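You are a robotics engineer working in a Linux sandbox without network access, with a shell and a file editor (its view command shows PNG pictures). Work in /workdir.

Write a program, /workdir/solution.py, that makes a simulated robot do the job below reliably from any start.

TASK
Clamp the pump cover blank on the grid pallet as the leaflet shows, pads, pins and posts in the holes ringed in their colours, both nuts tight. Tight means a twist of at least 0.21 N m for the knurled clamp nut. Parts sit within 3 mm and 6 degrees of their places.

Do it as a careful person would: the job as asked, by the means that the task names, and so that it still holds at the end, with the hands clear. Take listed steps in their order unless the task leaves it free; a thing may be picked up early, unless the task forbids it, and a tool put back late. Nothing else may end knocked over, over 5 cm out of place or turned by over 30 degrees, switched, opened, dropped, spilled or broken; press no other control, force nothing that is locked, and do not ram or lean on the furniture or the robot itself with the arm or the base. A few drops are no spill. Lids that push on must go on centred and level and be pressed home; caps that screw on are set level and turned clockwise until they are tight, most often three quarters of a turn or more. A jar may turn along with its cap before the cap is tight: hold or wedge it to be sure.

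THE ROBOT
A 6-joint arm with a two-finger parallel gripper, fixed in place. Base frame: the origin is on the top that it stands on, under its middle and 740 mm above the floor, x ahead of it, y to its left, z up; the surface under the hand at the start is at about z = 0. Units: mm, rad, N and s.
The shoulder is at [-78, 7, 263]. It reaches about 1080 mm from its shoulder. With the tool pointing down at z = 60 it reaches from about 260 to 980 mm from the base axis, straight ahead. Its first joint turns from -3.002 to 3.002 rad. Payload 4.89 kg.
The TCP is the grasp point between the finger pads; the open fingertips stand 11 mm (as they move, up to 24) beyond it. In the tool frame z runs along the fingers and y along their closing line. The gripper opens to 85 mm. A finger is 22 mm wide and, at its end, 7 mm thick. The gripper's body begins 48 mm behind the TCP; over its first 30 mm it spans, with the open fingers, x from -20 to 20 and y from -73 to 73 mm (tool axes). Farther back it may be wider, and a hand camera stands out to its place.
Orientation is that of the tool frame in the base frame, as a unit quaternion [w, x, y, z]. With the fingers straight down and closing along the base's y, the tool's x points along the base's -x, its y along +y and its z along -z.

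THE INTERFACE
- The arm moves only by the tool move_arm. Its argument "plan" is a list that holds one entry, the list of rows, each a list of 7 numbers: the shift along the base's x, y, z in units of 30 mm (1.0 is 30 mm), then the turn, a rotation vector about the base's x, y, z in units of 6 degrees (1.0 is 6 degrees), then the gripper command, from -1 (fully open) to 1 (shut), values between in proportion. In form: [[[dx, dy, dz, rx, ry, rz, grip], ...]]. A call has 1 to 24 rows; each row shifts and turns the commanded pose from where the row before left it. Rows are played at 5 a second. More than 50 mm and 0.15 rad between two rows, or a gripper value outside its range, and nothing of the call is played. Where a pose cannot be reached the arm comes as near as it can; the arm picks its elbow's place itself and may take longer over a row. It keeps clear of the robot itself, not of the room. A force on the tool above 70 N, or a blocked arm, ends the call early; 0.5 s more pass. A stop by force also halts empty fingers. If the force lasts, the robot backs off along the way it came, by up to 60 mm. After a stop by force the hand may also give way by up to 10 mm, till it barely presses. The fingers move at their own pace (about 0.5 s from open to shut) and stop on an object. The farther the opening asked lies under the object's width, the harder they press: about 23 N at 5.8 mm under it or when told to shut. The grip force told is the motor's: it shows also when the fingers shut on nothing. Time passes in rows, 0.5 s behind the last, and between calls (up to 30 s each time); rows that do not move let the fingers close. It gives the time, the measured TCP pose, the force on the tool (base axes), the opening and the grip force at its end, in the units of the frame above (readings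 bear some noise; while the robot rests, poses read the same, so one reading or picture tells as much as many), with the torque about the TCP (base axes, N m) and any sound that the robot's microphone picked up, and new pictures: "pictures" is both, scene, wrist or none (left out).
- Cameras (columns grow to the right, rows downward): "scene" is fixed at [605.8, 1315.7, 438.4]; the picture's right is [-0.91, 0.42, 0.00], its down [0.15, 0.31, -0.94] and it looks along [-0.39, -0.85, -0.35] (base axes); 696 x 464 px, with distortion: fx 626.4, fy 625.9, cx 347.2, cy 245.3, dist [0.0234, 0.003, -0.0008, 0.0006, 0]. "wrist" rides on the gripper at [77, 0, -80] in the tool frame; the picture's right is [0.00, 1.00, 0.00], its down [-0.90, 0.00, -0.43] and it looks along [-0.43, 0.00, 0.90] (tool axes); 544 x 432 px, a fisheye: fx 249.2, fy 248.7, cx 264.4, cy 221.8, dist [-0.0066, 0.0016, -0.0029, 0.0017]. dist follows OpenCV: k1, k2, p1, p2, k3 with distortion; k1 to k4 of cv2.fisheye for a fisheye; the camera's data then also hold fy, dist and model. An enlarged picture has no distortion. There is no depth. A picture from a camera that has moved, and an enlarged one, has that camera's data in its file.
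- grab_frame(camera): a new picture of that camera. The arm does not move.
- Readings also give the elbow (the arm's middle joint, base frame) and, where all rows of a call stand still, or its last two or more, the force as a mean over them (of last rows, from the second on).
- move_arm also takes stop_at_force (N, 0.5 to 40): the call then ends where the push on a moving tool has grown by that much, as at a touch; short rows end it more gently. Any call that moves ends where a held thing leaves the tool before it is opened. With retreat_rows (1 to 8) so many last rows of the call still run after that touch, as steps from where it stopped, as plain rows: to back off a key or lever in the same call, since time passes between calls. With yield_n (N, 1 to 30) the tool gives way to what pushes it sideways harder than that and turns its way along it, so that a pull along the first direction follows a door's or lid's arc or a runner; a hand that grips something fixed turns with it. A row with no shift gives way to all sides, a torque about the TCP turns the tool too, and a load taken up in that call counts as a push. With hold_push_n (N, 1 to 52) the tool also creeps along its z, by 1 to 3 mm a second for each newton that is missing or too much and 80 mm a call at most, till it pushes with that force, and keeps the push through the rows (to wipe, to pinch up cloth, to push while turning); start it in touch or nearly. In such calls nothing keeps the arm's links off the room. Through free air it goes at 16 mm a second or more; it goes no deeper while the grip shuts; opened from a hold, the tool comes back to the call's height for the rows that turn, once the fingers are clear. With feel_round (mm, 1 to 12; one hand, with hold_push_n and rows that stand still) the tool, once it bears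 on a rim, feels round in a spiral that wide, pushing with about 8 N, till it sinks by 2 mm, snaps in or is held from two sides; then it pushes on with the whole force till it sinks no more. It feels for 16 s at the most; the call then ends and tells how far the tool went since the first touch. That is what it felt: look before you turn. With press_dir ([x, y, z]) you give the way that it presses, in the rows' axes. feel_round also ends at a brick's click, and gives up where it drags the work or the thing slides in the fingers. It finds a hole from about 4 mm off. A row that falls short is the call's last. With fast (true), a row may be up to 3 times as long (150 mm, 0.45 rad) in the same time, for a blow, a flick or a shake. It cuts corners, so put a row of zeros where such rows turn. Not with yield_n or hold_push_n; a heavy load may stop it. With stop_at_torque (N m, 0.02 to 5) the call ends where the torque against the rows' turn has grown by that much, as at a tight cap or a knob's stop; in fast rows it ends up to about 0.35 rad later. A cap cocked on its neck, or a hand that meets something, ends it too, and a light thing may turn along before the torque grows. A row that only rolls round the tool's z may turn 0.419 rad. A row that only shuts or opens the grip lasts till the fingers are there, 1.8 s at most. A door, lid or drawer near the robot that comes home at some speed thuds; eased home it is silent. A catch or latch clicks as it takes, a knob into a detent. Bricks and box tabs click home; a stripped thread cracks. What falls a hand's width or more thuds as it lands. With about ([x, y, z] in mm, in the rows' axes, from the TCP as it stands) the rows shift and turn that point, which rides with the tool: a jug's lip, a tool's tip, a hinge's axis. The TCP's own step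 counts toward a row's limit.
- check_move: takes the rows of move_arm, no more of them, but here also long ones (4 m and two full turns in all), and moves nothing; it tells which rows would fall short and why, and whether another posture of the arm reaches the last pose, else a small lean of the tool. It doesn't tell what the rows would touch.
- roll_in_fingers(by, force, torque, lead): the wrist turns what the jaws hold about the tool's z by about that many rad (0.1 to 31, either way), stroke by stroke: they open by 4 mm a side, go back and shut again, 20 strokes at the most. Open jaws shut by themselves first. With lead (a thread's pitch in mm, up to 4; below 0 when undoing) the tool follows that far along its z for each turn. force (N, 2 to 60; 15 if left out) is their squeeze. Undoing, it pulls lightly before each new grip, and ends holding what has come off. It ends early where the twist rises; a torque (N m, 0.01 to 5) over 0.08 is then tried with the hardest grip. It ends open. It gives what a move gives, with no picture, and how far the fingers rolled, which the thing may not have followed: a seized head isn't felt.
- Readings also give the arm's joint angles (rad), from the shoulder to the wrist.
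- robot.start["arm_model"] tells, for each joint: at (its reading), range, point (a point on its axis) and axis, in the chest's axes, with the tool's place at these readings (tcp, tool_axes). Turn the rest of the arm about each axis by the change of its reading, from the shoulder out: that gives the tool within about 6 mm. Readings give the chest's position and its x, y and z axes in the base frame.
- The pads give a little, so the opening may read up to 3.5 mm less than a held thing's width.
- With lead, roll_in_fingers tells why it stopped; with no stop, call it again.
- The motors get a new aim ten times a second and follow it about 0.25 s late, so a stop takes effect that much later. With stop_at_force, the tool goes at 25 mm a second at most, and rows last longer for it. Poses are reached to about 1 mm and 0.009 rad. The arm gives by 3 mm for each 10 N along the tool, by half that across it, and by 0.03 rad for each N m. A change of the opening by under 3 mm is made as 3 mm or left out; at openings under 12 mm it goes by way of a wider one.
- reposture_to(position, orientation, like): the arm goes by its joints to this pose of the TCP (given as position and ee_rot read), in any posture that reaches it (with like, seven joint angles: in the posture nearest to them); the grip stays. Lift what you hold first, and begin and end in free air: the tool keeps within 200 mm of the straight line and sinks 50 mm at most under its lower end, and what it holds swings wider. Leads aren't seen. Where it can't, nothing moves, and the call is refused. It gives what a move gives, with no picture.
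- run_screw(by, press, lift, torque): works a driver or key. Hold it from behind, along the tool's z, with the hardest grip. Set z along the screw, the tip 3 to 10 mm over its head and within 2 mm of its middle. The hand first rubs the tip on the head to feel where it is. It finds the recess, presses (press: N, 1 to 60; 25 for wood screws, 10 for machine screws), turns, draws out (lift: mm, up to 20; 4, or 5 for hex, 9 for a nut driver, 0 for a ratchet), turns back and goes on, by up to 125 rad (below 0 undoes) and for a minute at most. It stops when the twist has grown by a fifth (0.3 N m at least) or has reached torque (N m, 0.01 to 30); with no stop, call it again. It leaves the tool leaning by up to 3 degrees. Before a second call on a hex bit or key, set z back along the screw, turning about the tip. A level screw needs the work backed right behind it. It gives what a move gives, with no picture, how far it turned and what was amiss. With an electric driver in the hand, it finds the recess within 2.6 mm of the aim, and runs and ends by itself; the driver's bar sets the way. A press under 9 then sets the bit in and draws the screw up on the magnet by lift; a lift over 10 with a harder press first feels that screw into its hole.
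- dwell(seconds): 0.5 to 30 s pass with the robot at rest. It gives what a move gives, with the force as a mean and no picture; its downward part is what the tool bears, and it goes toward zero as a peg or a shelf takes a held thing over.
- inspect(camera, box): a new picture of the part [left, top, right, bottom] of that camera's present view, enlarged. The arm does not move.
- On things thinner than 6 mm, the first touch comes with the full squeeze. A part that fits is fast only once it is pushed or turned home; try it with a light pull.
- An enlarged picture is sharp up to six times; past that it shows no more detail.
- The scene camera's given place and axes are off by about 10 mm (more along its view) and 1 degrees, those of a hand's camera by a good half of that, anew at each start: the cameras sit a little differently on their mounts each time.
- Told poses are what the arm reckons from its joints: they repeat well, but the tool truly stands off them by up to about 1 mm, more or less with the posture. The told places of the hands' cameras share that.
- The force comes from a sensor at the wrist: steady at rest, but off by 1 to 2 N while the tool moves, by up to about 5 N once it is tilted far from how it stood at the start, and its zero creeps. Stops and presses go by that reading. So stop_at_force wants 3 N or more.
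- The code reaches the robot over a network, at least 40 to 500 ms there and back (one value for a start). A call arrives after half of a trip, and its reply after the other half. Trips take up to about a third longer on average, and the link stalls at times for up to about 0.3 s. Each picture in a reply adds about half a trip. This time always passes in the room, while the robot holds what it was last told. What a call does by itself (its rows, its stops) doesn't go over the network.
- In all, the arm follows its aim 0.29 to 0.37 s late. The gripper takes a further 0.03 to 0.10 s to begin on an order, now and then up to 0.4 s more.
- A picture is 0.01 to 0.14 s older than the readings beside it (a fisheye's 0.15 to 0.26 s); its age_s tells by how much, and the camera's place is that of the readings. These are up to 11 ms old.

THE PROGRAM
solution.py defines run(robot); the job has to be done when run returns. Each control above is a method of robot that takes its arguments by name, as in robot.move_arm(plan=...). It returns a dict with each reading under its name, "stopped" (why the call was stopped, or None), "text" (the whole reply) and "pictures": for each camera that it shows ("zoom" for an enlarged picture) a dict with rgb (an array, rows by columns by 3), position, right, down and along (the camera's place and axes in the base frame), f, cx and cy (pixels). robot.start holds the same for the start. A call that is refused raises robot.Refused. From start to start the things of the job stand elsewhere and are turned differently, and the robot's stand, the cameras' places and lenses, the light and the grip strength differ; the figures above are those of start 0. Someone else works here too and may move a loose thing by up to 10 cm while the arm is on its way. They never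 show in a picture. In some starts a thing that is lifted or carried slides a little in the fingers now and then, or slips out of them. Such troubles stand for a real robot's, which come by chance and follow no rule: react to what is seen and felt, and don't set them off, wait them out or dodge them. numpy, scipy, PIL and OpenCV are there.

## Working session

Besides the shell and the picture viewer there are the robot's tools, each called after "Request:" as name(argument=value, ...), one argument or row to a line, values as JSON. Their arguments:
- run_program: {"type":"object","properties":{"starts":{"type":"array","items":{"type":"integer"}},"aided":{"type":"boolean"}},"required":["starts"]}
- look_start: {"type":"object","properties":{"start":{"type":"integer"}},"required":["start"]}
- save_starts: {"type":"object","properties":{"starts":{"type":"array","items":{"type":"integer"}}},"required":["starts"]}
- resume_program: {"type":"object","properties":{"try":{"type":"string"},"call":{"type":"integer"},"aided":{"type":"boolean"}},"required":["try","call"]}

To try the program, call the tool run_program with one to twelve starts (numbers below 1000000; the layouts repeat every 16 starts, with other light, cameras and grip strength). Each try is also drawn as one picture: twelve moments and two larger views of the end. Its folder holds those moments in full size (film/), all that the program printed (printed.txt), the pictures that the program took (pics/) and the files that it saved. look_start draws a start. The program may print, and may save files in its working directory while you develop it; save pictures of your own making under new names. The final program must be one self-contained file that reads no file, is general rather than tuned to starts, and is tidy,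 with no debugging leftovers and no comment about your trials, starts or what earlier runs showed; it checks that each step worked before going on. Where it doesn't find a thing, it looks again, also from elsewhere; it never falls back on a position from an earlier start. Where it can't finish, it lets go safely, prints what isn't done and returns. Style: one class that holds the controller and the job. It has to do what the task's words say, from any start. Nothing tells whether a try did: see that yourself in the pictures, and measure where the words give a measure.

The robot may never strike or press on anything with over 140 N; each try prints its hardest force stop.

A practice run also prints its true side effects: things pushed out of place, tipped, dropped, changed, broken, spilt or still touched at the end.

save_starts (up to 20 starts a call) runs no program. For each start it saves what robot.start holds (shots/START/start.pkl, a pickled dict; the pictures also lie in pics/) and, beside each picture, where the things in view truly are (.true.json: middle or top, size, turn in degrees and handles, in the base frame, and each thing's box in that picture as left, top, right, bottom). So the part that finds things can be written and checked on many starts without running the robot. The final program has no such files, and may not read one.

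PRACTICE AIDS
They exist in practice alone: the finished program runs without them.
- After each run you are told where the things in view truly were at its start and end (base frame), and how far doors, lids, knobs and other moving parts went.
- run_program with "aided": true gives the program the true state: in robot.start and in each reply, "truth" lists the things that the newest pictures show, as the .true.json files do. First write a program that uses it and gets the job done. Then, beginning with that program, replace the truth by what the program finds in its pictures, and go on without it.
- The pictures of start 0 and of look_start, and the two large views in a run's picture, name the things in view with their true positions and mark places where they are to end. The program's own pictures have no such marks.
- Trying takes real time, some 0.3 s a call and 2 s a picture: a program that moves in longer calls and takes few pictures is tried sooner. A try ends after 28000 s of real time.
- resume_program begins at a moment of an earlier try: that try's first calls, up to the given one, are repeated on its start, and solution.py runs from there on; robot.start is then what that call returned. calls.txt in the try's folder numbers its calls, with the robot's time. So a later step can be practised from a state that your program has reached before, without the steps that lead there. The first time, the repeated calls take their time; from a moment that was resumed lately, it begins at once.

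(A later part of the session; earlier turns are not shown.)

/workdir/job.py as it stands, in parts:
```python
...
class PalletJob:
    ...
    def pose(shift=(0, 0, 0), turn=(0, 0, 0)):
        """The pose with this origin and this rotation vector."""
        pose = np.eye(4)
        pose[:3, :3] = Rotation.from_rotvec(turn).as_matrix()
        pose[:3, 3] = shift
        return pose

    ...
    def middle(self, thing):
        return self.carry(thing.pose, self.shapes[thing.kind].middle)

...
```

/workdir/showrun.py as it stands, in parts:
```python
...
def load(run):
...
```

```bash
cd /workdir; cat t_v.py; cat showrun.py; cat src/50_detect.py
```

```text
"""view logged pics from several runs: t_v.py run:idx,idx[:kinds] ..."""
from showrun import *
ims=[]
for a in sys.argv[1:]:
    r,idx,*k=a.split(':'); j,at,log=load(r)
    for i in eval('['+idx+']'):
        v=at(i); im=draw(j,v,[t for t in j.things if k and t.kind in k[0]]); cv2.putText(im,f'{r[-2:]}:{i}',(5,25),0,0.8,(0,255,255),2); ims.append(im)
sheet(ims,cols=min(4,len(ims)),size=400)
import sys; from dev import *
from showlog import draw, sheet
def told(p): return job.PalletJob.squared(np.array([p[k] for k in ('right','down','along','position')]).T)
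def load(run):
    import glob
    d=glob.glob(f'/workdir/runs/{run}')[0]; log=pickle.load(open(d+'/log.pkl','rb')); j=job.PalletJob(Stub(0))
    j.mounts=[np.linalg.inv(e.get('measured',e['tool']))@told(e['pic']) for e in log]*3
    def at(i):
        j.held=None; j.measured=log[i].get('measured',log[i]['tool'])
        e=log[i]; j.tool=e['tool']; j.reading=dict(width=e['opening']); j.camera_fix=e['fix']; j.joint_errors=e.get('dq',np.zeros(6)); v=j.make_view(e['pic']); v.truth=e['truth']
        j.things=[j.thing(k,p) for k,p,_,_ in e['things']]; j.held=None
        for t,x in zip(j.things,e['things']):
            if t.kind=='pallet': j.pallet=t
            if x[3]: j.held=t
        for t,x in zip(j.things,e['things']):
            if x[2]: t.seat=np.linalg.inv(j.pallet.pose)@t.pose
        return v
    return j,at,log
if __name__=='__main__':
    j,at,log=load(sys.argv[1]); ims=[]
    for i in eval(sys.argv[2]):
        v=at(i); im=draw(j,v,[t for t in j.things if t.kind not in('stand','leaflet') and (len(sys.argv)<4 or t.kind in sys.argv[3])]); cv2.putText(im,str(i),(5,25),0,0.8,(0,255,255),2); ims.append(im)
    sheet(ims,cols=min(3,len(ims)),size=500)
    # ------------------------------------------------------------------ finding things

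    def sample(self, view, points):
        """What a view shows at a grid of points; not a number outside the picture."""
        pixels = self.project(view, points).astype(np.float32)
        return cv2.remap(view.image, pixels, None, cv2.INTER_LINEAR, borderValue=(np.nan,) * 3)

    @staticmethod
    def level_grid(centre, count, cell, height):
        """count by count points round centre at that height."""
        xs, ys = (middle + (np.arange(count) - (count - 1) / 2) * cell for middle in centre[:2])
        return np.dstack([*np.meshgrid(xs, ys), np.full((count, count), height)])

    def edge_map(self, view, centre, count, cell, height):
        """How clearly edges run which way (as doubled angles), on such a grid."""
        fine = 2 if cell * view.lens["f"] > 1.5 * view.camera[2, 3] else 1
        level = self.sample(view, self.level_grid(centre, count * fine, cell / fine, height))
        dy, dx = np.nan_to_num(np.gradient(level, cell / fine, axis=(0, 1)))
        tensor = np.dstack([(dx * dx - dy * dy).sum(2), (2 * dx * dy).sum(2), (dx * dx + dy * dy).sum(2)])
        tensor = cv2.GaussianBlur(cv2.resize(tensor, (count, count), interpolation=cv2.INTER_AREA), (0, 0), 0.5)
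        return (tensor[..., :2] / (tensor[..., 2:] + 0.035 ** 2)).astype(np.float32)

    def propose(self, view, kind, centre, radius, lift=0.0, turns=None):
        """The likeliest poses of an upright thing within radius of centre, with their scores, best first."""
        shape = self.shapes[kind]
        cell = 1.0 if shape.size < 30 else 2.0 if shape.size < 100 else 3.0
        if turns is None:
            turns = [0] if kind in ROUND else np.linspace(0, 2 * np.pi, int(1.4 * shape.size), endpoint=False)
        points, tangents, _ = self.contour(kind, np.eye(4), 1e4 * UP + 1)
        level = abs(points[:, 2] - shape.face) < 0.5
        places, ways = points[level, :2] @ [1, 1j] / cell, np.angle(tangents[level, :2] @ [1, 1j])
        half, count = int(abs(places).max()) + 2, int(radius / cell)
        field = self.edge_map(view, centre, 2 * (count + half) + 1, cell, lift + shape.face)
        best, best_turn = np.zeros((2, 2 * count + 1, 2 * count + 1), np.float32)
        for turn in turns:
            spots, normals = places * np.exp(1j * turn) + half * (1 + 1j), -np.exp(2j * (ways + turn))
            pattern = np.zeros((2 * half + 1, 2 * half + 1, 2), np.float32)
            cells = spots.imag.round().astype(int), spots.real.round().astype(int)
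            np.add.at(pattern, cells, np.c_[normals.real, normals.imag] / len(spots))
            score = cv2.matchTemplate(field, pattern, cv2.TM_CCORR)
            best_turn[score > best] = turn
            best = np.maximum(best, score)
        peaks = np.argwhere((best > 0.3) & (best == cv2.dilate(best, np.ones((11, 11), np.uint8))))
        return [(best[y, x], self.pose((*centre[:2] + cell * (np.array([x, y]) - count), lift), best_turn[y, x] * UP))
                for y, x in sorted(peaks, key=lambda peak: -best[tuple(peak)])]

    def refind_pallet(self, view, radius, lifts=(0,), spread=RESTING):
        """Moves the pallet to the place within radius where the view shows it; False if there is none."""
        pallet, known = self.pallet, self.pallet.pose
        turns = np.arctan2(known[1, 0], known[0, 0]) + np.arange(-radius // 5, radius // 5 + 1) / 70
        guesses = [guess for lift in lifts for guess in self.propose(view, "pallet", known[:3, 3], radius, lift, turns)]
        best, place = 0.55, known
        for _, guess in sorted(guesses, key=lambda guess: -guess[0])[:3]:
            self.put_pallet(guess)
            match = self.fit(pallet, [view], spread, reaches=(3, 3, 2, 2, 1.5, 1, 0.7))
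            if match > best:
                best, place = match, pallet.pose
        self.put_pallet(place)
        return place is not known

    def put_pallet(self, pose):
        """Notes the pallet's pose; the parts that are home go with it."""
        self.pallet.pose = pose
        for thing in self.things:
            if thing.seat is not None:
                thing.pose = pose @ thing.seat

    @staticmethod
    def coloured(kind, tints):
        """Which tints (taken against the table's) have the hue of this kind of part."""
        colour = (tints[..., 1] + 1j * tints[..., 2] + TABLE_COLOUR) * np.exp(-1j * HUES[kind])
        return (abs(colour) > 0.3) & (abs(np.angle(colour)) < 0.6)

    def has_its_colour(self, view, thing):
        """Whether a part has the colour of its kind; what glare has bleached counts for nothing."""
        inside = np.zeros(view.image.shape[:2], np.uint8)
        for solid in self.shapes[thing.kind].solids:
            pixels = self.project(view, self.carry(thing.pose, solid.corners))
            cv2.fillConvexPoly(inside, cv2.convexHull(pixels.clip(-999, 1999).round().astype(np.int32)), 1)
        around = cv2.dilate(inside, np.ones((61, 61), np.uint8)) > inside
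        if not around.any():
            return False
        tints = view.image[cv2.erode(inside, None) > 0] - np.median(view.image[around], axis=0)
        if thing.kind not in HUES:
            return all(self.coloured(kind, tints).sum() <= 0.5 * len(tints) for kind in PEGS)
        own = self.coloured(thing.kind, tints)
        return own.sum() + 0.03 * len(own) >= 0.25 * (own | (tints[:, 0] < 0.5)).sum()

    def sunk(self, thing, other):
        """Whether a good part of a thing would be inside another; a peg's ends may be in a large thing's holes."""
        solids = self.shapes[thing.kind].solids[:None if other.kind in ROUND and thing.kind in ROUND else 1]
        cores = (0.8 * solid.corners + 0.2 * solid.corners.mean(0) for solid in solids)
        return any((self.distance(other, self.carry(thing.pose, core)) < 0).mean() > 0.15 for core in cores)

    def could_lie(self, part):
        """Whether a part could truly be where it is taken to be: resting on something and inside nothing."""
        points = self.load_points(part.kind, part.pose)
        props = [thing for thing in self.things if thing.kind != "leaflet" and self.distance(thing, points).min() < 6]
        rests = -3 < self.lowest(part) < (np.inf if props else 8)
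        return rests and not any(self.sunk(part, other) for other in self.things)

    def doubts(self, thing):
        """How often such a thing has been refuted at its place."""
        return sum(old.kind == thing.kind and np.linalg.norm(old.middle - self.middle(thing)) < 6
                   for old in self.refuted)

    def add(self, thing):
        """Takes a thing into the list unless it would be inside a known one; a large thing ousts small loose ones."""
        def apart(other):
            return not self.sunk(thing, other) and not self.sunk(other, thing)

        if all(apart(other) or (other.kind in ROUND and other.seat is None and thing.kind not in ROUND)
               for other in self.things):
            self.things = [*filter(apart, self.things), thing]

    def scan(self, view, centre, radius):
        """Adds the things that a view shows upright on the table within radius of centre."""
        found = []
        home = [thing.kind for thing in self.things if thing.seat is not None]
        for kind in (kind for kind in THINGS if home.count(kind) < THINGS[kind]):
            guesses = [(score, self.thing(kind, pose)) for score, pose in self.propose(view, kind, centre, radius)
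                       if score > 0.5]
            middles = np.reshape([self.middle(thing) for _, thing in guesses], (-1, 3))
            for (score, thing), shown in zip(guesses, self.visible(view, middles)):
                if shown and self.has_its_colour(view, thing):
                    match = self.fit(thing, [view], RESTING, reaches=(2.5, 2, 1.2, 0.8))
                    if match > 0.45 and score + match > 1.25:
                        found.append((match + score / 2 + (self.shapes[kind].size > 30), thing))
        for _, thing in sorted(found, key=lambda entry: -entry[0]):
            if not self.doubts(thing) and self.match(thing, [view]) > 0.45:
                self.add(thing)

    def review(self, view):
        """Strikes from the list the loose parts whose places a view shows to be empty."""
        for part in self.things:
            edges = part.kind in PARTS and part.seat is None and self.edges(view, part, 1.0)
            if edges and edges.share > 0.8:
                known = part.pose
                if self.fit(part, [view], (1.5, 1.5, 0.5, 0.005, 0.005, 0.03)) < 0.35:
                    self.things = [thing for thing in self.things if thing is not part]
                part.pose = known

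    def patches(self, view, centre, radius):
        """The kinds and middles of patches in a part's colour and size that no known thing accounts for."""
        points = self.level_grid(centre, radius + 1, 2.0, 4.0)
        plain = [thing for thing in self.things if thing.kind not in (*HUES, "leaflet", "stand")]
        shown = self.visible(view, points.reshape(-1, 3), plain).reshape(points.shape[:2])
        tints, found = self.sample(view, points), []
        for kind in HUES if shown.any() else ():
            mask = (self.coloured(kind, tints - np.median(tints[shown], axis=0)) & shown).astype(np.uint8)
            for operation, size in (cv2.MORPH_CLOSE, 3), (cv2.MORPH_OPEN, 5):
                mask = cv2.morphologyEx(mask, operation, cv2.getStructuringElement(cv2.MORPH_ELLIPSE, (size, size)))
            count, labels = cv2.connectedComponents(mask)
            spots = (points[labels == label] for label in range(1, count))
            found += [(kind, patch.mean(0)) for patch in spots if 30 < len(patch) < 600]
        return found

    @staticmethod
    def attitudes(kind):
        """Rotation vectors for the ways in which a part may come to lie, but for those that look alike."""
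        if kind in ROUND:
            angles = [(heading, pitch, 0) for pitch in range(0, 181, 15)
                      for heading in np.linspace(0, 360, 1 + round(23 * np.sin(np.radians(pitch))), endpoint=False)]
        elif kind == "arm":
            angles = list(product(np.arange(0, 360, 7.5), range(0, 61, 15), range(0, 180, 45)))
        else:
            angles = list(product(range(0, 360, 6), range(0, 76, 15), (0, 15, 30)))
        return Rotation.from_euler("ZYX", angles, degrees=True).as_rotvec()

    def unexplained(self, view):
        """A view with the edges of all known things blanked out."""
        image = view.image.copy()
        for thing in self.things:
            points = self.contour(thing.kind, thing.pose, view.camera[:3, 3])[0]
            for pixel in self.project(view, points[self.visible(view, points, [thing])]):
                cv2.circle(image, pixel.round().astype(int).tolist(), 3, (np.nan,) * 3, -1)
        return Record(**{**vars(view), "image": image})

    def guess_poses(self, kind, views, point):
        """For each attitude, the pose near a point in which a part's contour suits the views best; best first."""
        shape, count = self.shapes[kind], 128
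        cell, heights = 2.0 if shape.size > 50 else 1.5, np.arange(5, 100, 5.0)
        fields = [fft2([self.edge_map(view, point, count, cell, z).view(np.complex64)[..., 0] for z in heights])
                  for view in map(self.unexplained, views)]
        centre, guesses = np.r_[point[:2], 30], []
        for turn in self.attitudes(kind):
            pose, spectra = self.pose(centre, turn) @ self.pose(-shape.middle), 0
            for view, field in zip(views, fields):
                eye = view.camera[:3, 3]
                points, tangents, _ = self.contour(kind, pose, eye)
                rays = np.array([points, points + 0.1 * tangents]) - eye
                spots, beside = (eye - centre + rays * (centre[2] - eye[2]) / rays[..., 2:]) @ [1, 1j, 0] / cell
                pattern = np.zeros((count, count), np.complex64)
                cells = spots.imag.round().astype(int), spots.real.round().astype(int)
                np.add.at(pattern, cells, -np.exp(2j * np.angle(beside - spots)) / len(spots))
                spectra = spectra + field * fft2(pattern).conj()
            low = np.searchsorted(heights, centre[2] - self.lowest(self.thing(kind, pose)) - 3)
            scores = ifft2(spectra[low:]).real
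            z, y, x = np.unravel_index(scores.argmax(), scores.shape)
            shift = *cell * (np.array([x, y]) - (count - 1) / 2), heights[low + z] - centre[2]
            guesses.append((scores.max(), self.shifted(pose, shift)))
        return [pose for _, pose in sorted(guesses, key=lambda guess: -guess[0])]

    def settle(self, part):
        """Squares up a part that lies nearly flat or on its side; on the table, one view will then do for it."""
        shape = self.shapes[part.kind]
        if part.kind in ("arm", "washer") and part.pose[2, 2] < 0:
            part.pose = part.pose @ self.pose(shape.middle, (np.pi, 0, 0)) @ self.pose(-shape.middle)
        up = part.pose[2, :3]
        square = up * (1, 1, 0) if part.kind in ROUND and abs(up[2]) < 0.7 else up * (abs(up) == abs(up).max())
        turn = np.cross(square / np.linalg.norm(square), up)
        if np.linalg.norm(turn) < (0.1 if part.kind in ROUND else 0.04):
            part.pose = part.pose @ self.pose(shape.middle, turn) @ self.pose(-shape.middle)
            foot = min(self.lowest(part), part.pose[2, 3])
            if foot < 3:
                part.pose, part.views = self.shifted(part.pose, -foot * UP), []

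    def examine(self, kind, point, likely=()):
        """Looks from three sides for a part that lies anyhow near a point, or in one of the likely poses."""
        point = np.r_[point[:2], 25.0]
        views = [self.look_at(point, 250, 100)]
        for bearing in self.bearing(point) + np.array([2.2, -2.2]):
            views.append(self.look_at(point, 250, 100, slant=0.4, bearing=bearing))
        self.locate(kind, views, [*likely, *self.guess_poses(kind, views, point)[:40]])

    def locate(self, kind, views, guesses):
        """Adds the part that accounts for most edges in the views, if it matches them and could truly be there."""
        part, found = self.thing(kind, None, views), []

        def try_out(pose):
            part.pose = pose
            match = self.fit(part, views, FREE, reaches=(4, 3, 3, 2, 1.5, 1, 0.7))
            if match < 0.25 or self.doubts(part) > 1 or not self.could_lie(part):
                return
            seen = [edges for edges in (self.edges(view, part, 1.0) for view in views) if edges]
            if sum(edges.share for edges in seen) > 1 and any(self.has_its_colour(view, part) for view in views):
                merit = (match - 0.4) * sum(len(edges.points) for edges in seen)
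                found.append(Record(pose=part.pose, match=match, merit=merit))

        for pose in guesses:
            try_out(pose)
        for count in 3, 1:
            for entry in sorted(found, key=lambda entry: -entry.match)[:count]:
                for pose in self.look_alikes(self.thing(kind, entry.pose)):
                    try_out(pose)
        best = max(found, key=lambda entry: entry.merit, default=None)
        if best and best.match > 0.55:
            part.pose = best.pose
            self.settle(part)
            self.add(part)

    def spot_pallet(self, view):
        """Looks for the pallet in a wide view, either way round."""
        centre = view.tool[:3, 3]
        found = []
        for _, guess in self.propose(view, "pallet", centre, 450)[:3]:
            for turn in 0, np.pi:
                pallet = self.thing("pallet", guess @ self.pose(turn=turn * UP))
                match = self.fit(pallet, [view], (10, 10, 8, 1e-4, 1e-4, 0.2), reaches=(6, 4, 4, 3, 2, 2))
                found.append((match, pallet))
        match, pallet = max(found, key=lambda entry: entry[0], default=(0, None))
        return pallet if match > 0.5 else None

    def spot_leaflet(self, views):
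        """Notes the leaflet, whose board stands behind the pallet, where wide views show it best."""
        corners = np.array([(-210, -96.5, 0), (210, -96.5, 0), (210, 38.5, 265), (-210, 38.5, 265)])
        sides = np.roll(corners, -1, axis=0) - corners
        points = (corners + sides * np.linspace(0.03, 0.97, 12)[:, None, None]).reshape(-1, 3)
        inward = np.tile(np.roll(sides / np.linalg.norm(sides, axis=1, keepdims=True), -1, axis=0), (12, 1))
        flat = self.shifted(self.pallet.pose, -self.pallet.pose[2, 3] * UP)
        best = np.array([0.0, 330.0, 0.0])
        for spans, counts, depth in ((220, 130, 0.35), (37, 33, 21), 8), ((14, 10, 0.04), (9, 11, 9), 3):
            places = best + np.array(list(product(*(np.linspace(-a, a, n) for a, n in zip(spans, counts)))))
            poses = np.tile(np.eye(4), (len(places), 1, 1))
            poses[:, :3, :3] = Rotation.from_rotvec(places[:, 2:] * UP).as_matrix()
            poses[:, :2, 3] = places[:, :2]
            scores = 0
            for view in views:
                self.place_view(view)
                inner, outer = (self.sample(view, self.carry(flat @ poses, points + side * depth * inward))
                                for side in (1, -1))
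                scores += np.nan_to_num(np.tanh(3 * (inner - outer)[..., 0])).mean(1)
            best = places[scores.argmax()]
        pose = flat @ poses[scores.argmax()] @ self.pose(turn=np.pi / 2 * UP) @ self.pose(turn=(np.pi / 2, 0, 0))
        if scores.max() > 0.25 * len(views):
            self.things = [thing for thing in self.things if thing.kind != "leaflet"] + [self.thing("leaflet", pose)]

    @staticmethod
    def bearing(point):
        """The direction in which a point lies from the shoulder."""
        return np.arctan2(point[1] - SHOULDER[1], point[0] - SHOULDER[0])

    def find_pallet(self):
        """Looks over the table from high up, further and further round, till the pallet shows."""
        self.move(self.shifted(self.tool, max(0.0, 340 - self.tool[2, 3]) * UP))
        ahead = self.bearing(self.tool[:3, 3])
        for swing in 0, 0.3, -0.3, 0.6, -0.6:
            bearing = np.clip(ahead + swing, -1.4, 1.8)
            self.travel([self.hand_down(SHOULDER + (450 * np.cos(bearing), 450 * np.sin(bearing), 120), bearing)])
            self.pallet = self.spot_pallet(self.wide_view())
            if self.pallet:
                self.things.append(self.pallet)
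                return
        raise RuntimeError("the pallet is not to be seen")

    def view_leaflet(self):
        """Takes wide views of the room behind the pallet."""
        views = []
        for along, turn in (0, 0), (60, 0.4), (-60, -0.4):
            self.travel([self.pallet.pose @ self.hand_down((along, back, 470), turn + spin - np.pi / 2)
                         for back in (150, 100) for spin in (0, 0.3, -0.3)])
            views.append(self.wide_view())
        return views

    def measure_pallet(self):
        """Views the pallet from all round, which fixes both its place and the camera's."""
        deck = self.carry(self.pallet.pose, DECK * UP)
        bearing = self.bearing(deck)
        views = [self.look_at(deck, distance, 135, slant, bearing + aside, bearing + turn, (*ray, 1))
                 for distance, slant, aside, turn, ray in PALLET_VIEWS]
        self.calibrate(views, lifts=range(-20, 21, 4))
        self.calibrate(views)

    def table_spots(self, spacing):
        """A grid of spots round the pallet at which a part can lie."""
        grid = product(np.arange(-560, 561, spacing), np.arange(-280, 361, spacing), [8.0])
        spots = self.carry(self.pallet.pose, np.array(list(grid)))
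        reach = np.linalg.norm((spots - SHOULDER)[:, :2], axis=1)
        usable = (reach > 120) & (reach < 930)
        for thing in self.things:
            if thing.kind in ("stand", "leaflet"):
                usable &= (self.distance(thing, spots) > 10) & (self.distance(thing, spots + (0, 0, 70)) > -30)
        return spots[usable]

    def missing(self, wanted):
        """The kinds of which fewer things are known than there must be."""
        return [kind for kind in wanted if sum(thing.kind == kind for thing in self.things) < THINGS[kind]]

    def search(self, wanted, centre, reach=np.inf, slant=0.0):
        """Searches the table outward from centre till all things of the wanted kinds are known."""
        spots, ring = self.table_spots(40), 35 * np.array([(1, 0, 0), (0, 1, 0), (-1, 0, 0), (0, -1, 0)])
        unseen, examined = spots[np.linalg.norm(spots - centre, axis=1) < reach], {kind: [] for kind in HUES}
        while self.missing(wanted) and len(unseen) > 3:
            urgency = np.exp(-np.linalg.norm(unseen - centre, axis=1) / 250)
            target = spots[((np.linalg.norm(spots[:, None] - unseen, axis=2) < 150) @ urgency).argmax()]
            seen = np.linalg.norm(unseen - target, axis=1) < 150
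            try:
                view = self.look_at(target, 400, 200, slant)
                seen |= np.all([self.visible(view, unseen + aside) for aside in ring], axis=0)
                if self.lost:
                    self.review(view)
                self.scan(view, target, 240)
                for kind, point in self.patches(view, target, 220):
                    if kind in self.missing(wanted) and all(np.linalg.norm(point - old) > 15 for old in examined[kind]):
                        examined[kind].append(point)
                        self.examine(kind, point)
            except RuntimeError as trouble:
                print(f"Cannot look at {target[:2].round()}: {trouble}.")
            unseen = unseen[~seen]

    def find_again(self, centre):
        """Looks for the parts that have gone astray: ever further round, first from high up and then closely.

        The last round looks at a slant, and gives what a close view has refuted another chance.
        """
        spots = self.table_spots(80)
        spots = spots[np.argsort(np.linalg.norm(spots - centre, axis=1))]
        for reach, slant, close in (220, 0, spots[:9]), (np.inf, 0, spots[9:30]), (np.inf, 0.4, []):
            if slant and self.missing(PARTS):
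                self.refuted = []
            self.search(PARTS, centre, reach, slant)
            for spot in close:
                try:
                    for kind in self.missing(PARTS):
                        self.examine(kind, spot)
                except RuntimeError as trouble:
                    print(f"Cannot look at {spot[:2].round()}: {trouble}.")
```

```bash
cd /workdir; cat src/30_camera.py src/40_fit.py
```

```text
    # ------------------------------------------------------------------ taking pictures

    @staticmethod
    def squared(pose):
        """The nearest pose with truly square axes."""
        u, _, v = np.linalg.svd(pose[:3, :3])
        return np.vstack([np.c_[u @ v, pose[:3, 3]], [0, 0, 0, 1]])

    def make_view(self, picture):
        """A picture with its camera's data, as log brightness and two log colour ratios.

        The camera's told place is steadier than a reading, so the tool's pose is taken from it.
        """
        told = self.squared(np.array([picture[key] for key in ("right", "down", "along", "position")]).T)
        self.mounts.append(np.linalg.inv(self.measured) @ told)
        self.camera_mount = self.squared(np.mean(self.mounts, axis=0))
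        logs = np.log(cv2.GaussianBlur(picture["rgb"].astype(np.float32), (0, 0), 0.8) + 12)
        image = np.dstack([logs.mean(2), logs[..., 0] - logs[..., 1], logs[..., 1] - logs[..., 2]])
        view = Record(image=image, lens=picture, told=told, mount=self.camera_mount, opening=self.reading["width"])
        self.place_view(view)
        self.put_tool(view.tool)
        return view

    def place_view(self, view):
        """Works out where the tool and the camera truly stood for a view."""
        view.tool = self.true_pose(view.told @ np.linalg.inv(view.mount))
        view.camera = view.tool @ view.mount @ self.camera_fix

    def project(self, view, points):
        """The pixels at which points appear in a view."""
        local = self.carry(np.linalg.inv(view.camera), points)
        lens = view.lens
        if lens.get("model") == "fisheye":
            aside = np.hypot(local[..., :1], local[..., 1:2]).clip(1e-9)
            angle = np.arctan2(aside, local[..., 2:]).clip(max=1.4)
            scale = angle * np.polyval([*lens["dist"][3::-1], 1], angle ** 2) / aside
        else:
            scale = 1 / local[..., 2:].clip(1e-3)
        return local[..., :2] * scale * [lens["f"], lens.get("fy", lens["f"])] + [lens["cx"], lens["cy"]]

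    def hand_solids(self, opening):
        tip, half = self.fingertip(opening), opening / 2
        solids = [self.block((-25, 25), (-half - 30, half + 30), (-200, -45), spacing=50)]
        for side in -1, 1:
            solids.append(self.block((-11, 11), sorted((side * half, side * (half + 12))), (-60, tip), spacing=9))
            solids.append(self.block((-20, 20), sorted((side * (half + 2), side * (half + 30))), (-60, tip - 38),
                                     spacing=20))
        return solids

    def visible(self, view, points, ignore=()):
        """Which points lie in the picture with neither the hand nor a known thing in front of them."""
        pixels, eye = self.project(view, points), view.camera[:3, 3]
        shown = ((pixels > 4) & (pixels < np.array(view.image.shape[1::-1]) - 5)).all(1)
        screens = [(view.tool, self.hand_solids(view.opening))]
        screens += [(thing.pose, self.shapes[thing.kind].solids) for thing in self.things
                    if not any(thing is other for other in ignore)]
        for pose, solids in screens:
            inverse = np.linalg.inv(pose)
            shown[shown] = ~self.hidden(solids, self.carry(inverse, points[shown]), self.carry(inverse, eye))
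        return shown

    def wide_view(self):
        return self.make_view(self.robot.grab_frame(camera="wrist")["pictures"]["wrist"])

    def close_view(self, point, radius):
        """An enlarged picture of what lies within radius of a point."""
        lens = self.robot.start["pictures"]["wrist"]
        whole = Record(camera=self.tool @ self.camera_mount @ self.camera_fix, lens=lens)
        size = np.array(lens["rgb"].shape[1::-1])
        half = lens["f"] * np.arctan(radius / np.linalg.norm(point - whole.camera[:3, 3]))
        half = int(np.clip(half, 46, 150))
        left, top = (self.project(whole, point) - half).clip(0, size - 2 * half).astype(int).tolist()
        box = [left, top, left + 2 * half, top + 2 * half]
        return self.make_view(self.robot.inspect(camera="wrist", box=box)["pictures"]["zoom"])

    def look_at(self, point, distance, radius, slant=0.0, bearing=None, yaw=None, ray=(-0.1, 0, 1)):
        """Brings the camera to that distance from a point and takes a close view of it.

        It looks as nearly as it can at the given slant from straight down, toward the given bearing,
        and with the tool at the given yaw. ray is the line of sight in the tool's axes.
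        """
        yaws = np.arange(12) * np.pi / 6
        leans = [(0.0, 0.0)] + list(product((0.2, 0.4, 0.6, 0.8), yaws))
        tools, costs = [], []
        for lean, toward in leans:
            tilt = self.pose(turn=lean * np.array([np.sin(toward), -np.cos(toward), 0]))
            cost = 10 * abs(lean - slant) + (0 if bearing is None else 4 * (1 - np.cos(toward - bearing)))
            for spin in yaws:
                tools.append(tilt @ self.hand_down((0, 0, 0), spin))
                costs.append(cost + (0 if yaw is None else 6 * (1 - np.cos(spin - yaw))))
        tools = np.array(tools)
        sight = self.camera_mount[:3, 3] + distance * np.divide(ray, np.linalg.norm(ray))
        tools[:, :3, 3] = point - tools[:, :3, :3] @ sight
        eyes = (tools @ self.camera_mount)[:, :3, 3]
        usable = self.room(tools, self.reading["width"]) > 15
        for thing in self.things:
            if thing.kind in ("stand", "leaflet"):
                inverse = np.linalg.inv(thing.pose)
                usable &= ~self.hidden(self.shapes[thing.kind].solids, self.carry(inverse, eyes),
                                       self.carry(inverse, point), grown=0)
        order = np.argsort(costs + 0.5 * self.effort(tools))
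        self.travel(tools[order[usable[order]]])
        return self.close_view(point, radius)

    # ------------------------------------------------------------------ fitting shapes to pictures

    def edges(self, view, thing, reach):
        """Finds the picture's edges within reach (mm) of a thing's visible contour.

        For each point of the contour it gives how far aside the edge lies (mm), how clear it is
        (0 to 1), and the direction in which the point would have to move to get there.
        """
        eye = view.camera[:3, 3]
        points, tangents, marks = self.contour(thing.kind, thing.pose, eye)
        total = len(points)
        shown = self.visible(view, points, [thing])
        points, tangents = points[shown], tangents[shown]
        if len(points) < 8:
            return None
        across = np.cross(points - eye, tangents)
        across /= np.linalg.norm(across, axis=1, keepdims=True).clip(1e-6)
        pixels = self.project(view, points)
        along = self.project(view, points + 0.1 * tangents) - pixels
        along /= np.linalg.norm(along, axis=1, keepdims=True).clip(1e-9)
        normals = along[:, ::-1] * [1, -1]
        scale = 10 * ((self.project(view, points + 0.1 * across) - pixels) * normals).sum(1)
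        span = max(1.5, reach * np.median(abs(scale)))
        steps = np.arange(-np.ceil(span) - 2, np.ceil(span) + 2.1, 0.5)
        profiles = 0
        for slide in -1.5, 0, 1.5:
            spots = ((pixels + slide * along)[:, None] + normals[:, None] * steps[:, None]).astype(np.float32)
            profiles += cv2.remap(view.image, spots, None, cv2.INTER_LINEAR, borderMode=cv2.BORDER_REPLICATE)
        slopes = np.linalg.norm(gaussian_filter1d(profiles, 1.5, axis=1, order=1, mode="nearest"), axis=2) / 1.5
        before, slope, after = slopes[:, :-2], slopes[:, 1:-1], slopes[:, 2:]
        clear = np.where((slope > before) & (slope >= after), slope ** 2 / (slope ** 2 + 0.03 ** 2), 0)
        best = np.arange(len(points)), (clear * slope ** 0.3 * np.exp(-(steps[1:-1] / span) ** 2)).argmax(1)
        bend = (before[best] - 2 * slope[best] + after[best]).clip(max=-1e-9)
        aside = steps[1:-1][best[1]] + 0.25 * ((before[best] - after[best]) / bend).clip(-1, 1)
        grain = 1 / abs(scale).clip(0.05)
        return Record(points=points, across=across, aside=aside * grain * np.sign(scale), clear=clear[best],
                      grain=grain, marks=marks[shown], share=len(points) / total)

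    @staticmethod
    def weights(edges, reach):
        """Weights that make a whole contour count about as much as a dozen good measurements."""
        noise = 0.1 + 0.3 * edges.grain
        agree = 1 / (1 + (edges.aside / np.maximum(1.5 * noise, reach / 3)) ** 2)
        return 12 * edges.clear * agree ** 2 / noise ** 2 / max(len(noise), 60)

    def fit(self, thing, views, spread, axes=np.eye(3), reaches=(3, 2, 1.5, 1, 0.7)):
        """Moves a thing to where the views show it, and gives how well it matches them (0 to 1).

        spread tells how far it may be off: mm along the axes, then rad about them.
        """
        stiffness, moved = np.diag(1 / np.square(spread)), np.zeros(6)
        for reach in reaches:
            centre = self.carry(thing.pose, self.shapes[thing.kind].middle)
            matrix, pull = stiffness.copy(), -stiffness @ moved
            for edges in filter(None, (self.edges(view, thing, reach) for view in views)):
                effect = np.c_[edges.across @ axes, np.cross(edges.points - centre, edges.across) @ axes]
                weighted = effect.T * self.weights(edges, reach)
                matrix += weighted @ effect
                pull += weighted @ edges.aside
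            step = np.linalg.solve(matrix, pull)
            moved += step
            turn, axis = axes @ step[3:], thing.pose[:3, 2]
            if thing.kind in ROUND:
                turn -= axis * (axis @ turn)
            thing.pose = self.pose(centre + axes @ step[:3], turn) @ self.shifted(thing.pose, -centre)
        return self.match(thing, views)

    def match(self, thing, views):
        """The share of a thing's contour that lies on edges in the views; nil if it is mostly hidden."""
        scores = []
        for edges in (self.edges(view, thing, 1.0) for view in views):
            if edges and edges.share > (0.1 if thing is self.pallet else 0.3):
                hits = edges.clear * np.exp(-0.5 * (edges.aside / (0.25 + 0.7 * edges.grain)) ** 2)
                scores.append(np.mean([hits[part].mean() for part in (edges.marks, ~edges.marks) if part.sum() > 3]))
        return float(np.mean(scores)) if scores else 0.0

    def calibrate(self, views, lifts=(0,)):
        """Finds how the camera truly sits on the hand and how far the joints read off, from views of the pallet."""
        holes = np.array([(i * PITCH, j * PITCH, DECK) for i in (-3, -1, 1, 3) for j in (-1, 1)])
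        rough, fix, sightings = self.pallet.pose, self.camera_fix, []
        for view in views:
            if self.refind_pallet(view, 25, lifts, (10, 10, 10, 0.03, 0.03, 0.2)):
                sightings.append((view, self.project(view, self.carry(self.pallet.pose, holes))))
            self.pallet.pose = rough
        if len(sightings) < 5:
            raise RuntimeError("the pallet shows in too few pictures")
        probes = [self.hand_down(SHOULDER + (reach, 0, -230), 0) for reach in (350, 500, 650)]

        def misfit(guess):
            self.pallet.pose = rough @ self.pose(guess[:3], guess[3] * UP)
            self.camera_fix = fix @ self.pose(guess[4:7], guess[7:10])
            self.joint_errors = np.r_[guess[10:], 0]
            for view in views:
                self.place_view(view)
            errors = [self.project(view, self.carry(self.pallet.pose, holes)) - pixels for view, pixels in sightings]
            strays = [(self.true_pose(probe) - probe)[:3, 3] for probe in probes]
            return np.r_[np.ravel(errors), 2 * self.pallet.pose[2, 3], 0.5 * np.ravel(strays), 150 * guess[10:]]

        best = least_squares(misfit, np.zeros(15), loss="soft_l1", x_scale="jac").x
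        if np.median(abs(misfit(best))) > 1.5:
            raise RuntimeError("the pictures of the pallet do not agree")
```

```bash
cd /workdir; python3 t_v.py 032_start43:109,110,111,121,122,123,124,125:arm; python3 - <<'E'
from showrun import *
j,at,log=load('032_start43')
for i in (108,109,110,111,112,123):
    v=at(i); print(i, v.camera[:3,3].round(), [(t['name'],t['centre'],t.get('turn'),t.get('tilt')) for t in (v.truth or []) if 'arm' in t['name']])
print(j.pallet.pose.round(2))
E
```

```text
108 [ 515. -179.  234.] [('clamp arm', [577.0, -176.0, 58.0], None, 0), ('clamp arm', [81.0, -263.0, 8.0], None, 0)]
109 [  72. -252.  196.] [('clamp arm', [577.0, -176.0, 58.0], None, 0), ('clamp arm', [81.0, -263.0, 8.0], None, 0)]
110 [  76. -285.  404.] [('clamp arm', [577.0, -176.0, 58.0], None, 0), ('clamp arm', [95.0, -173.0, 8.0], None, 0)]
111 [ 155. -338.  403.] [('clamp arm', [577.0, -176.0, 58.0], None, 0), ('clamp arm', [95.0, -173.0, 8.0], None, 0)]
112 [  84. -270.  271.] [('clamp arm', [577.0, -176.0, 58.0], None, 0), ('clamp arm', [95.0, -173.0, 8.0], None, 0)]
123 [  43. -285.  260.] [('clamp arm', [577.0, -176.0, 58.0], None, 0), ('clamp arm', [95.0, -173.0, 8.0], None, 0)]
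[[-1.0000e+00 -0.0000e+00  0.0000e+00  5.0112e+02]
 [ 0.0000e+00 -1.0000e+00 -0.0000e+00 -1.7548e+02]
 [ 0.0000e+00 -0.0000e+00  1.0000e+00  1.6000e-01]
 [ 0.0000e+00  0.0000e+00  0.0000e+00  1.0000e+00]]
```

View /workdir/t.png

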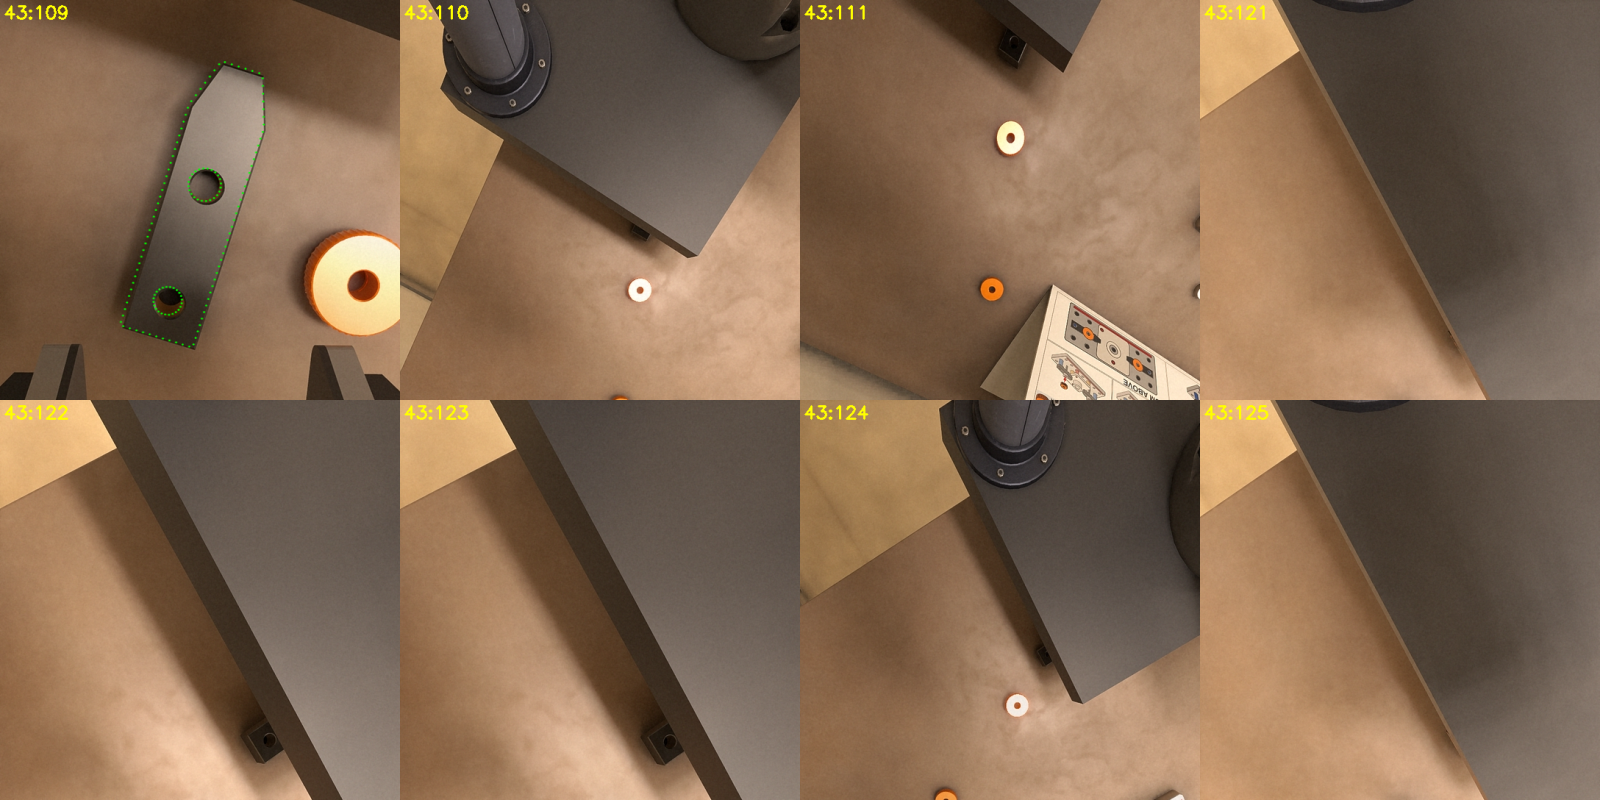

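```bash
cd /workdir; cat t_plan.py; cat dev.py; python3 - <<'E'
import pickle
L=pickle.load(open('layouts.pkl','rb')); print(type(L)); 
k=list(L)[0] if isinstance(L,dict) else 0
print(L[k])
E
```

```text
import os; os.environ['OMP_NUM_THREADS']=os.environ['OPENBLAS_NUM_THREADS']='1'
from dev import *
import sys, multiprocessing as mp
def world(n):
    j=job.PalletJob(Stub(n)); T=truth(n); j.things+=T; j.pallet=[t for t in T if t.kind=='pallet'][0]
    for t in T:
        if t.truth.get('tilt',0)>10:
            a={2:np.radians(-103),8:np.radians(135),12:np.pi}[n]; 
            t.pose=P(t.truth['centre'],a*UP)@P(turn=(0,np.radians(t.truth['tilt']),0))@P(-j.shapes[t.kind].middle)
    return j
def one(n):
    j=world(n); o=f'{n}: '; t0=time.time()
    for kind,seat in j.seats():
        plans=j.plan_picks([t for t in j.things if t.kind==kind and t.seat is None],seat,12)
        if not plans:
            t=[t for t in j.things if t.kind==kind and t.seat is None][0]; o+=f'NONE {kind} {t.pose[:2,3]} '
        else:
            p=plans[0]; t=p.part; lean=np.degrees(np.arccos(min(1,-p.tool[2,2])))
            if lean>1 or not p.direct: o+=f"{kind}{t.pose[:2,3].round()} {lean:.0f}{'' if p.direct else ' aside'}{' end' if p.width>60 else ''}{' op %.0f'%p.opening} c{p.cost:.1f} n{len(plans)}; "
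        t.pose=j.pallet.pose@seat; t.seat=seat
    return o+f't{time.time()-t0:.0f}'
if __name__=='__main__':
    with mp.Pool(2) as p: print('\n'.join(p.map(one,[int(x) for x in sys.argv[1:]] or range(16))))
"""dev helpers: offline robot stub, truth, recording"""
import pickle,numpy as np,cv2,json,os,time
from types import SimpleNamespace as Record
import job
from job import UP
NAMES={'rest pad':'pad','locating pin':'pin','heel post':'post','pump cover blank':'blank','clamp arm':'arm','thick washer':'washer','knurled clamp nut':'nut','grid pallet':'pallet','pallet leaflet':'leaflet'}
LAY=pickle.load(open('/workdir/layouts.pkl','rb'))
P=job.PalletJob.pose
def thing(t):
    k=NAMES.get(t['name'],'holder'); a=np.radians(t['yaw']); c=np.array(t['centre'],float)
    if k=='leaflet': T=P([c[0],c[1],0],a*UP)@P(turn=np.pi/2*UP)@P(turn=(np.pi/2,0,0))
    elif k=='pallet': T=P([c[0],c[1],0],a*UP)@P((0,3,0))
    elif k=='arm': T=P([c[0],c[1],0],(a+np.pi)*UP)
    else: T=P([c[0],c[1],0],a*UP)
    return Record(kind=k,pose=T,views=[],seat=None,truth=t)
def truth(layout):
    out=[]
    for t in LAY[layout].values():
        x=thing(t)
        if not any(o.kind==x.kind and np.linalg.norm(o.pose[:3,3]-x.pose[:3,3])<15 for o in out): out.append(x)
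    if not any(o.kind=='holder' for o in out):
        out.append(Record(kind='holder',pose=[o for o in out if o.kind=='pallet'][0].pose@P((-260,25,0)),views=[],seat=None,truth={}))
    return out
class Stub:
    def __init__(s,n=0): s.start=pickle.load(open(f'/workdir/shots/{n}/start.pkl','rb'))
    def check_move(s,plan): return {'text':'every row is in reach'}
def startno():
    return int(os.path.basename(os.getcwd()).split('start')[1].split('_')[0])
class Spy:
    """wraps the robot and records pictures with truth"""
    def __init__(s,robot):
        s.r=robot; s.start=robot.start; s.Refused=robot.Refused; s.truth=robot.start.get('truth'); s.calls=0
    def __getattr__(s,name):
        f=getattr(s.r,name)
        def call(**k):
            out=f(**k); s.calls+=1
            if out.get('truth') is not None: s.truth=out['truth']
            return out
        return call
<class 'dict'>
{('rest pad', 41, 56): {'name': 'rest pad', 'centre': [331.0, 452.0, 16.0], 'size': [20.0, 20.0, 32.0], 'yaw': 111.0, 'tilt': 0, 'foot_top_z': [0.0, 32.0], 'box': [223, 329, 233, 343]}, ('rest pad', 11, 51): {'name': 'rest pad', 'centre': [87.0, 407.0, 16.0], 'size': [20.0, 20.0, 32.0], 'yaw': 93.0, 'tilt': 0, 'foot_top_z': [0.0, 32.0], 'box': [186, 244, 200, 260]}, ('rest pad', -1, 51): {'name': 'rest pad', 'centre': [-9.0, 408.0, 16.0], 'size': [20.0, 20.0, 32.0], 'yaw': -173.0, 'tilt': 0, 'foot_top_z': [0.0, 32.0], 'box': [178, 195, 192, 211]}, ('locating pin', 44, 32): {'name': 'locating pin', 'centre': [356.0, 253.0, 24.0], 'size': [16.0, 16.0, 48.0], 'yaw': -84.0, 'tilt': 0, 'foot_top_z': [0.0, 48.0]}, ('locating pin', 33, 41): {'name': 'locating pin', 'centre': [265.0, 330.0, 24.0], 'size': [16.0, 16.0, 48.0], 'yaw': 139.0, 'tilt': 0, 'foot_top_z': [0.0, 48.0], 'box': [168, 308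, 179, 327]}, ('heel post', 11, 61): {'name': 'heel post', 'centre': [85.0, 491.0, 26.0], 'size': [18.0, 18.0, 52.0], 'yaw': 0.0, 'tilt': 0, 'foot_top_z': [0.0, 52.0], 'box': [232, 243, 244, 263]}, ('heel post', 36, 49): {'name': 'heel post', 'centre': [287.0, 395.0, 26.0], 'size': [18.0, 18.0, 52.0], 'yaw': 129.0, 'tilt': 0, 'foot_top_z': [0.0, 52.0], 'box': [196, 317, 207, 337]}, ('pump cover blank', 35, 84): {'name': 'pump cover blank', 'centre': [278.0, 673.0, 17.0], 'size': [90.0, 96.0, 34.0], 'yaw': 93.0, 'tilt': 0, 'foot_top_z': [0.0, 34.0], 'box': [303, 297, 346, 333]}, ('clamp arm', 26, 103): {'name': 'clamp arm', 'centre': [206.0, 821.0, 8.0], 'size': [80.0, 22.0, 16.0], 'yaw': 170.0, 'tilt': 0, 'foot_top_z': [0.0, 16.0], 'box': [382, 271, 402, 300]}, ('thick washer', 13, 80): {'name': 'thick washer', 'centre': [105.0, 641.0, 5.0], 'size': [21.0, 21.0, 10.0], 'yaw': 89.0, 'tilt': 0, 'foot_top_z': [0.0, 10.0], 'box': [313, 247, 326, 260]}, ('clamp arm', -9, 92): {'name': 'clamp arm', 'centre': [-69.0, 734.0, 8.0], 'size': [80.0, 22.0, 16.0], 'yaw': 157.0, 'tilt': 0, 'foot_top_z': [0.0, 16.0], 'box': [363, 139, 400, 189]}, ('thick washer', 18, 93): {'name': 'thick washer', 'centre': [148.0, 741.0, 5.0], 'size': [21.0, 21.0, 10.0], 'yaw': 32.0, 'tilt': 0, 'foot_top_z': [0.0, 10.0], 'box': [358, 264, 369, 276]}, ('knurled clamp nut', 6, 92): {'name': 'knurled clamp nut', 'centre': [48.0, 732.0, 7.0], 'size': [29.0, 29.0, 14.0], 'yaw': -123.0, 'tilt': 0, 'foot_top_z': [0.0, 14.0], 'box': [361, 218, 378, 235]}, ('knurled clamp nut', 6, 72): {'name': 'knurled clamp nut', 'centre': [50.0, 572.0, 7.0], 'size': [29.0, 29.0, 14.0], 'yaw': 159.0, 'tilt': 0, 'foot_top_z': [0.0, 14.0], 'box': [275, 220, 293, 239]}, ('pallet leaflet', -19, 59): {'name': 'pallet leaflet', 'centre':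 [-155.0, 469.0, 133.0], 'size': [420.0, 193.0, 265.0], 'yaw': 94.0, 'tilt': 0, 'foot_top_z': [0.0, 265.0], 'box': [-16, 31, 519, 199]}, ('grid pallet', 22, 56): {'name': 'grid pallet', 'centre': [178.0, 450.0, 42.0], 'size': [250.0, 110.0, 84.0], 'yaw': 90.0, 'tilt': 0, 'foot_top_z': [0.0, 84.0], 'box': [156, 259, 285, 315]}, ('pin holder', 150.0, 190.0): {'name': 'pin holder', 'centre': [150.0, 190.0, 9.0], 'size': [170.0, 90.0, 17.0], 'yaw': 90.0, 'tilt': 0, 'foot_top_z': [0.0, 17.0]}}
```

```bash
cd /workdir; python3 - <<'E'
from showrun import *
j,at,log=load('032_start32')
v=at(119)
for t in j.things: print(t.kind, j.middle(t).round(), round(np.degrees(np.arccos(t.pose[2,2].clip(-1,1)))), t.seat is not None)
print(j.pallet.pose.round(2))
for i in (119,120): 
    v=at(i); print(i,[(t['name'],t['centre'],t.get('tilt')) for t in v.truth])
E
sed -n 566,576p runs/032_start32/calls.txt | cut -c1-400; cat runs/032_start32/printed.txt | tail -30; ls runs/032_start32
```

```text
stand [  0. -42. 165.] 0 False
pallet [177. 450.  42.] 0 False
leaflet [-311.  459.  750.] 90 False
washer [103. 641.   5.] 0 False
post [174. 345.  32.] 0 True
nut [ 48. 572.   7.] 0 False
arm [203. 822.   8.] 0 False
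washer [146. 741.   5.] 0 False
nut [ 45. 731.   7.] 0 False
holder [148. 190.   9.] 0 False
arm [-72. 734.   8.] 0 False
pad [139. 415.  22.] 0 True
pad [209. 415.  22.] 0 True
pad [174. 485.  22.] 0 True
pin [139. 450.  30.] 0 True
pin [209. 485.  30.] 0 True
blank [174. 450.  55.] 0 True
post [ 33. 397.   9.] 90 False
[[ 0.0000e+00 -1.0000e+00 -0.0000e+00  1.7353e+02]
 [ 1.0000e+00  0.0000e+00  0.0000e+00  4.4967e+02]
 [-0.0000e+00 -0.0000e+00  1.0000e+00 -9.0000e-02]
 [ 0.0000e+00  0.0000e+00  0.0000e+00  1.0000e+00]]
119 [('rest pad', [174.0, 485.0, 22.0], 0), ('rest pad', [209.0, 415.0, 22.0], 0), ('rest pad', [139.0, 415.0, 22.0], 0), ('locating pin', [209.0, 485.0, 30.0], 0), ('locating pin', [139.0, 450.0, 30.0], 0), ('heel post', [33.0, 397.0, 9.0], 90), ('heel post', [174.0, 345.0, 32.0], 0), ('pump cover blank', [174.0, 450.0, 55.0], 0), ('clamp arm', [205.0, 822.0, 8.0], 0), ('thick washer', [103.0, 641.0, 5.0], 0), ('clamp arm', [-71.0, 734.0, 8.0], 0), ('thick washer', [147.0, 741.0, 5.0], 0), ('knurled clamp nut', [46.0, 732.0, 7.0], 0), ('knurled clamp nut', [49.0, 572.0, 7.0], 0), ('grid pallet', [177.0, 450.0, 42.0], 0), ('pin holder', [149.0, 190.0, 9.0], 0)]
120 [('rest pad', [174.0, 485.0, 22.0], 0), ('rest pad', [209.0, 415.0, 22.0], 0), ('rest pad', [139.0, 415.0, 22.0], 0), ('locating pin', [209.0, 485.0, 30.0], 0), ('locating pin', [139.0, 450.0, 30.0], 0), ('heel post', [303.0, 590.0, 55.0], 1), ('heel post', [174.0, 345.0, 32.0], 0), ('pump cover blank', [174.0, 450.0, 55.0], 0), ('clamp arm', [205.0, 822.0, 8.0], 0), ('thick washer', [103.0, 641.0, 5.0], 0), ('clamp arm', [-71.0, 734.0, 8.0], 0), ('thick washer', [147.0, 741.0, 5.0], 0), ('knurled clamp nut', [46.0, 732.0, 7.0], 0), ('knurled clamp nut', [49.0, 572.0, 7.0], 0), ('grid pallet',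 [177.0, 450.0, 42.0], 0), ('pin holder', [149.0, 190.0, 9.0], 0)]
566 1211.4 s inspect
567 1213.5 s move_arm
568 1217.3 s move_arm
569 1219.3 s move_arm
570 1220.4 s move_arm
571 1220.9 s check_move
572 1227.0 s move_arm
573 1228.6 s move_arm
574 1228.9 s check_move
575 1233.9 s move_arm
576 1234.0 s inspect
Cannot look at [ 13. 210.]: no free way leads there.
Setback with the pad: a move ended early: out of reach.
Setback with the pad: a move ended early: out of reach.
Setback with the pad: a move ended early: stopped in row 7: the held thing left the tool; the commanded pose is now the measured one.
Setback with the pad: a move ended early: stopped in row 13: the held thing left the tool; the commanded pose is now the measured one.
Setback with the pad: the pad lies otherwise than it seemed.
Setback with the pad: the pad has left the fingers.
Setback with the pin: a move ended early: out of reach.
Setback with the pin: a move ended early: out of reach.
Setback with the blank: a move ended early: out of reach.
Setback with the post: a move ended early: out of reach.
Setback with the post: a move ended early: out of reach.
Setback with the post: a move ended early: stopped in row 24: the force on the tool passed its limit at 70 N (the readings are from after the stop); the commanded pose is now the measured one.
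Setback with the arm: a move ended early: out of reach.
Setback with the washer: a move ended early: out of reach.
Setback with the nut: a move ended early: out of reach.
Setback with the nut: the nut lies otherwise than it seemed.
Setback with the nut: a move ended early: stopped in row 5: the held thing left the tool; the commanded pose is now the measured one.
The blank is clamped and both nuts are tight.
calls.txt
film
film.png
log.pkl
pics
printed.txt
solution.py
trace.txt
```

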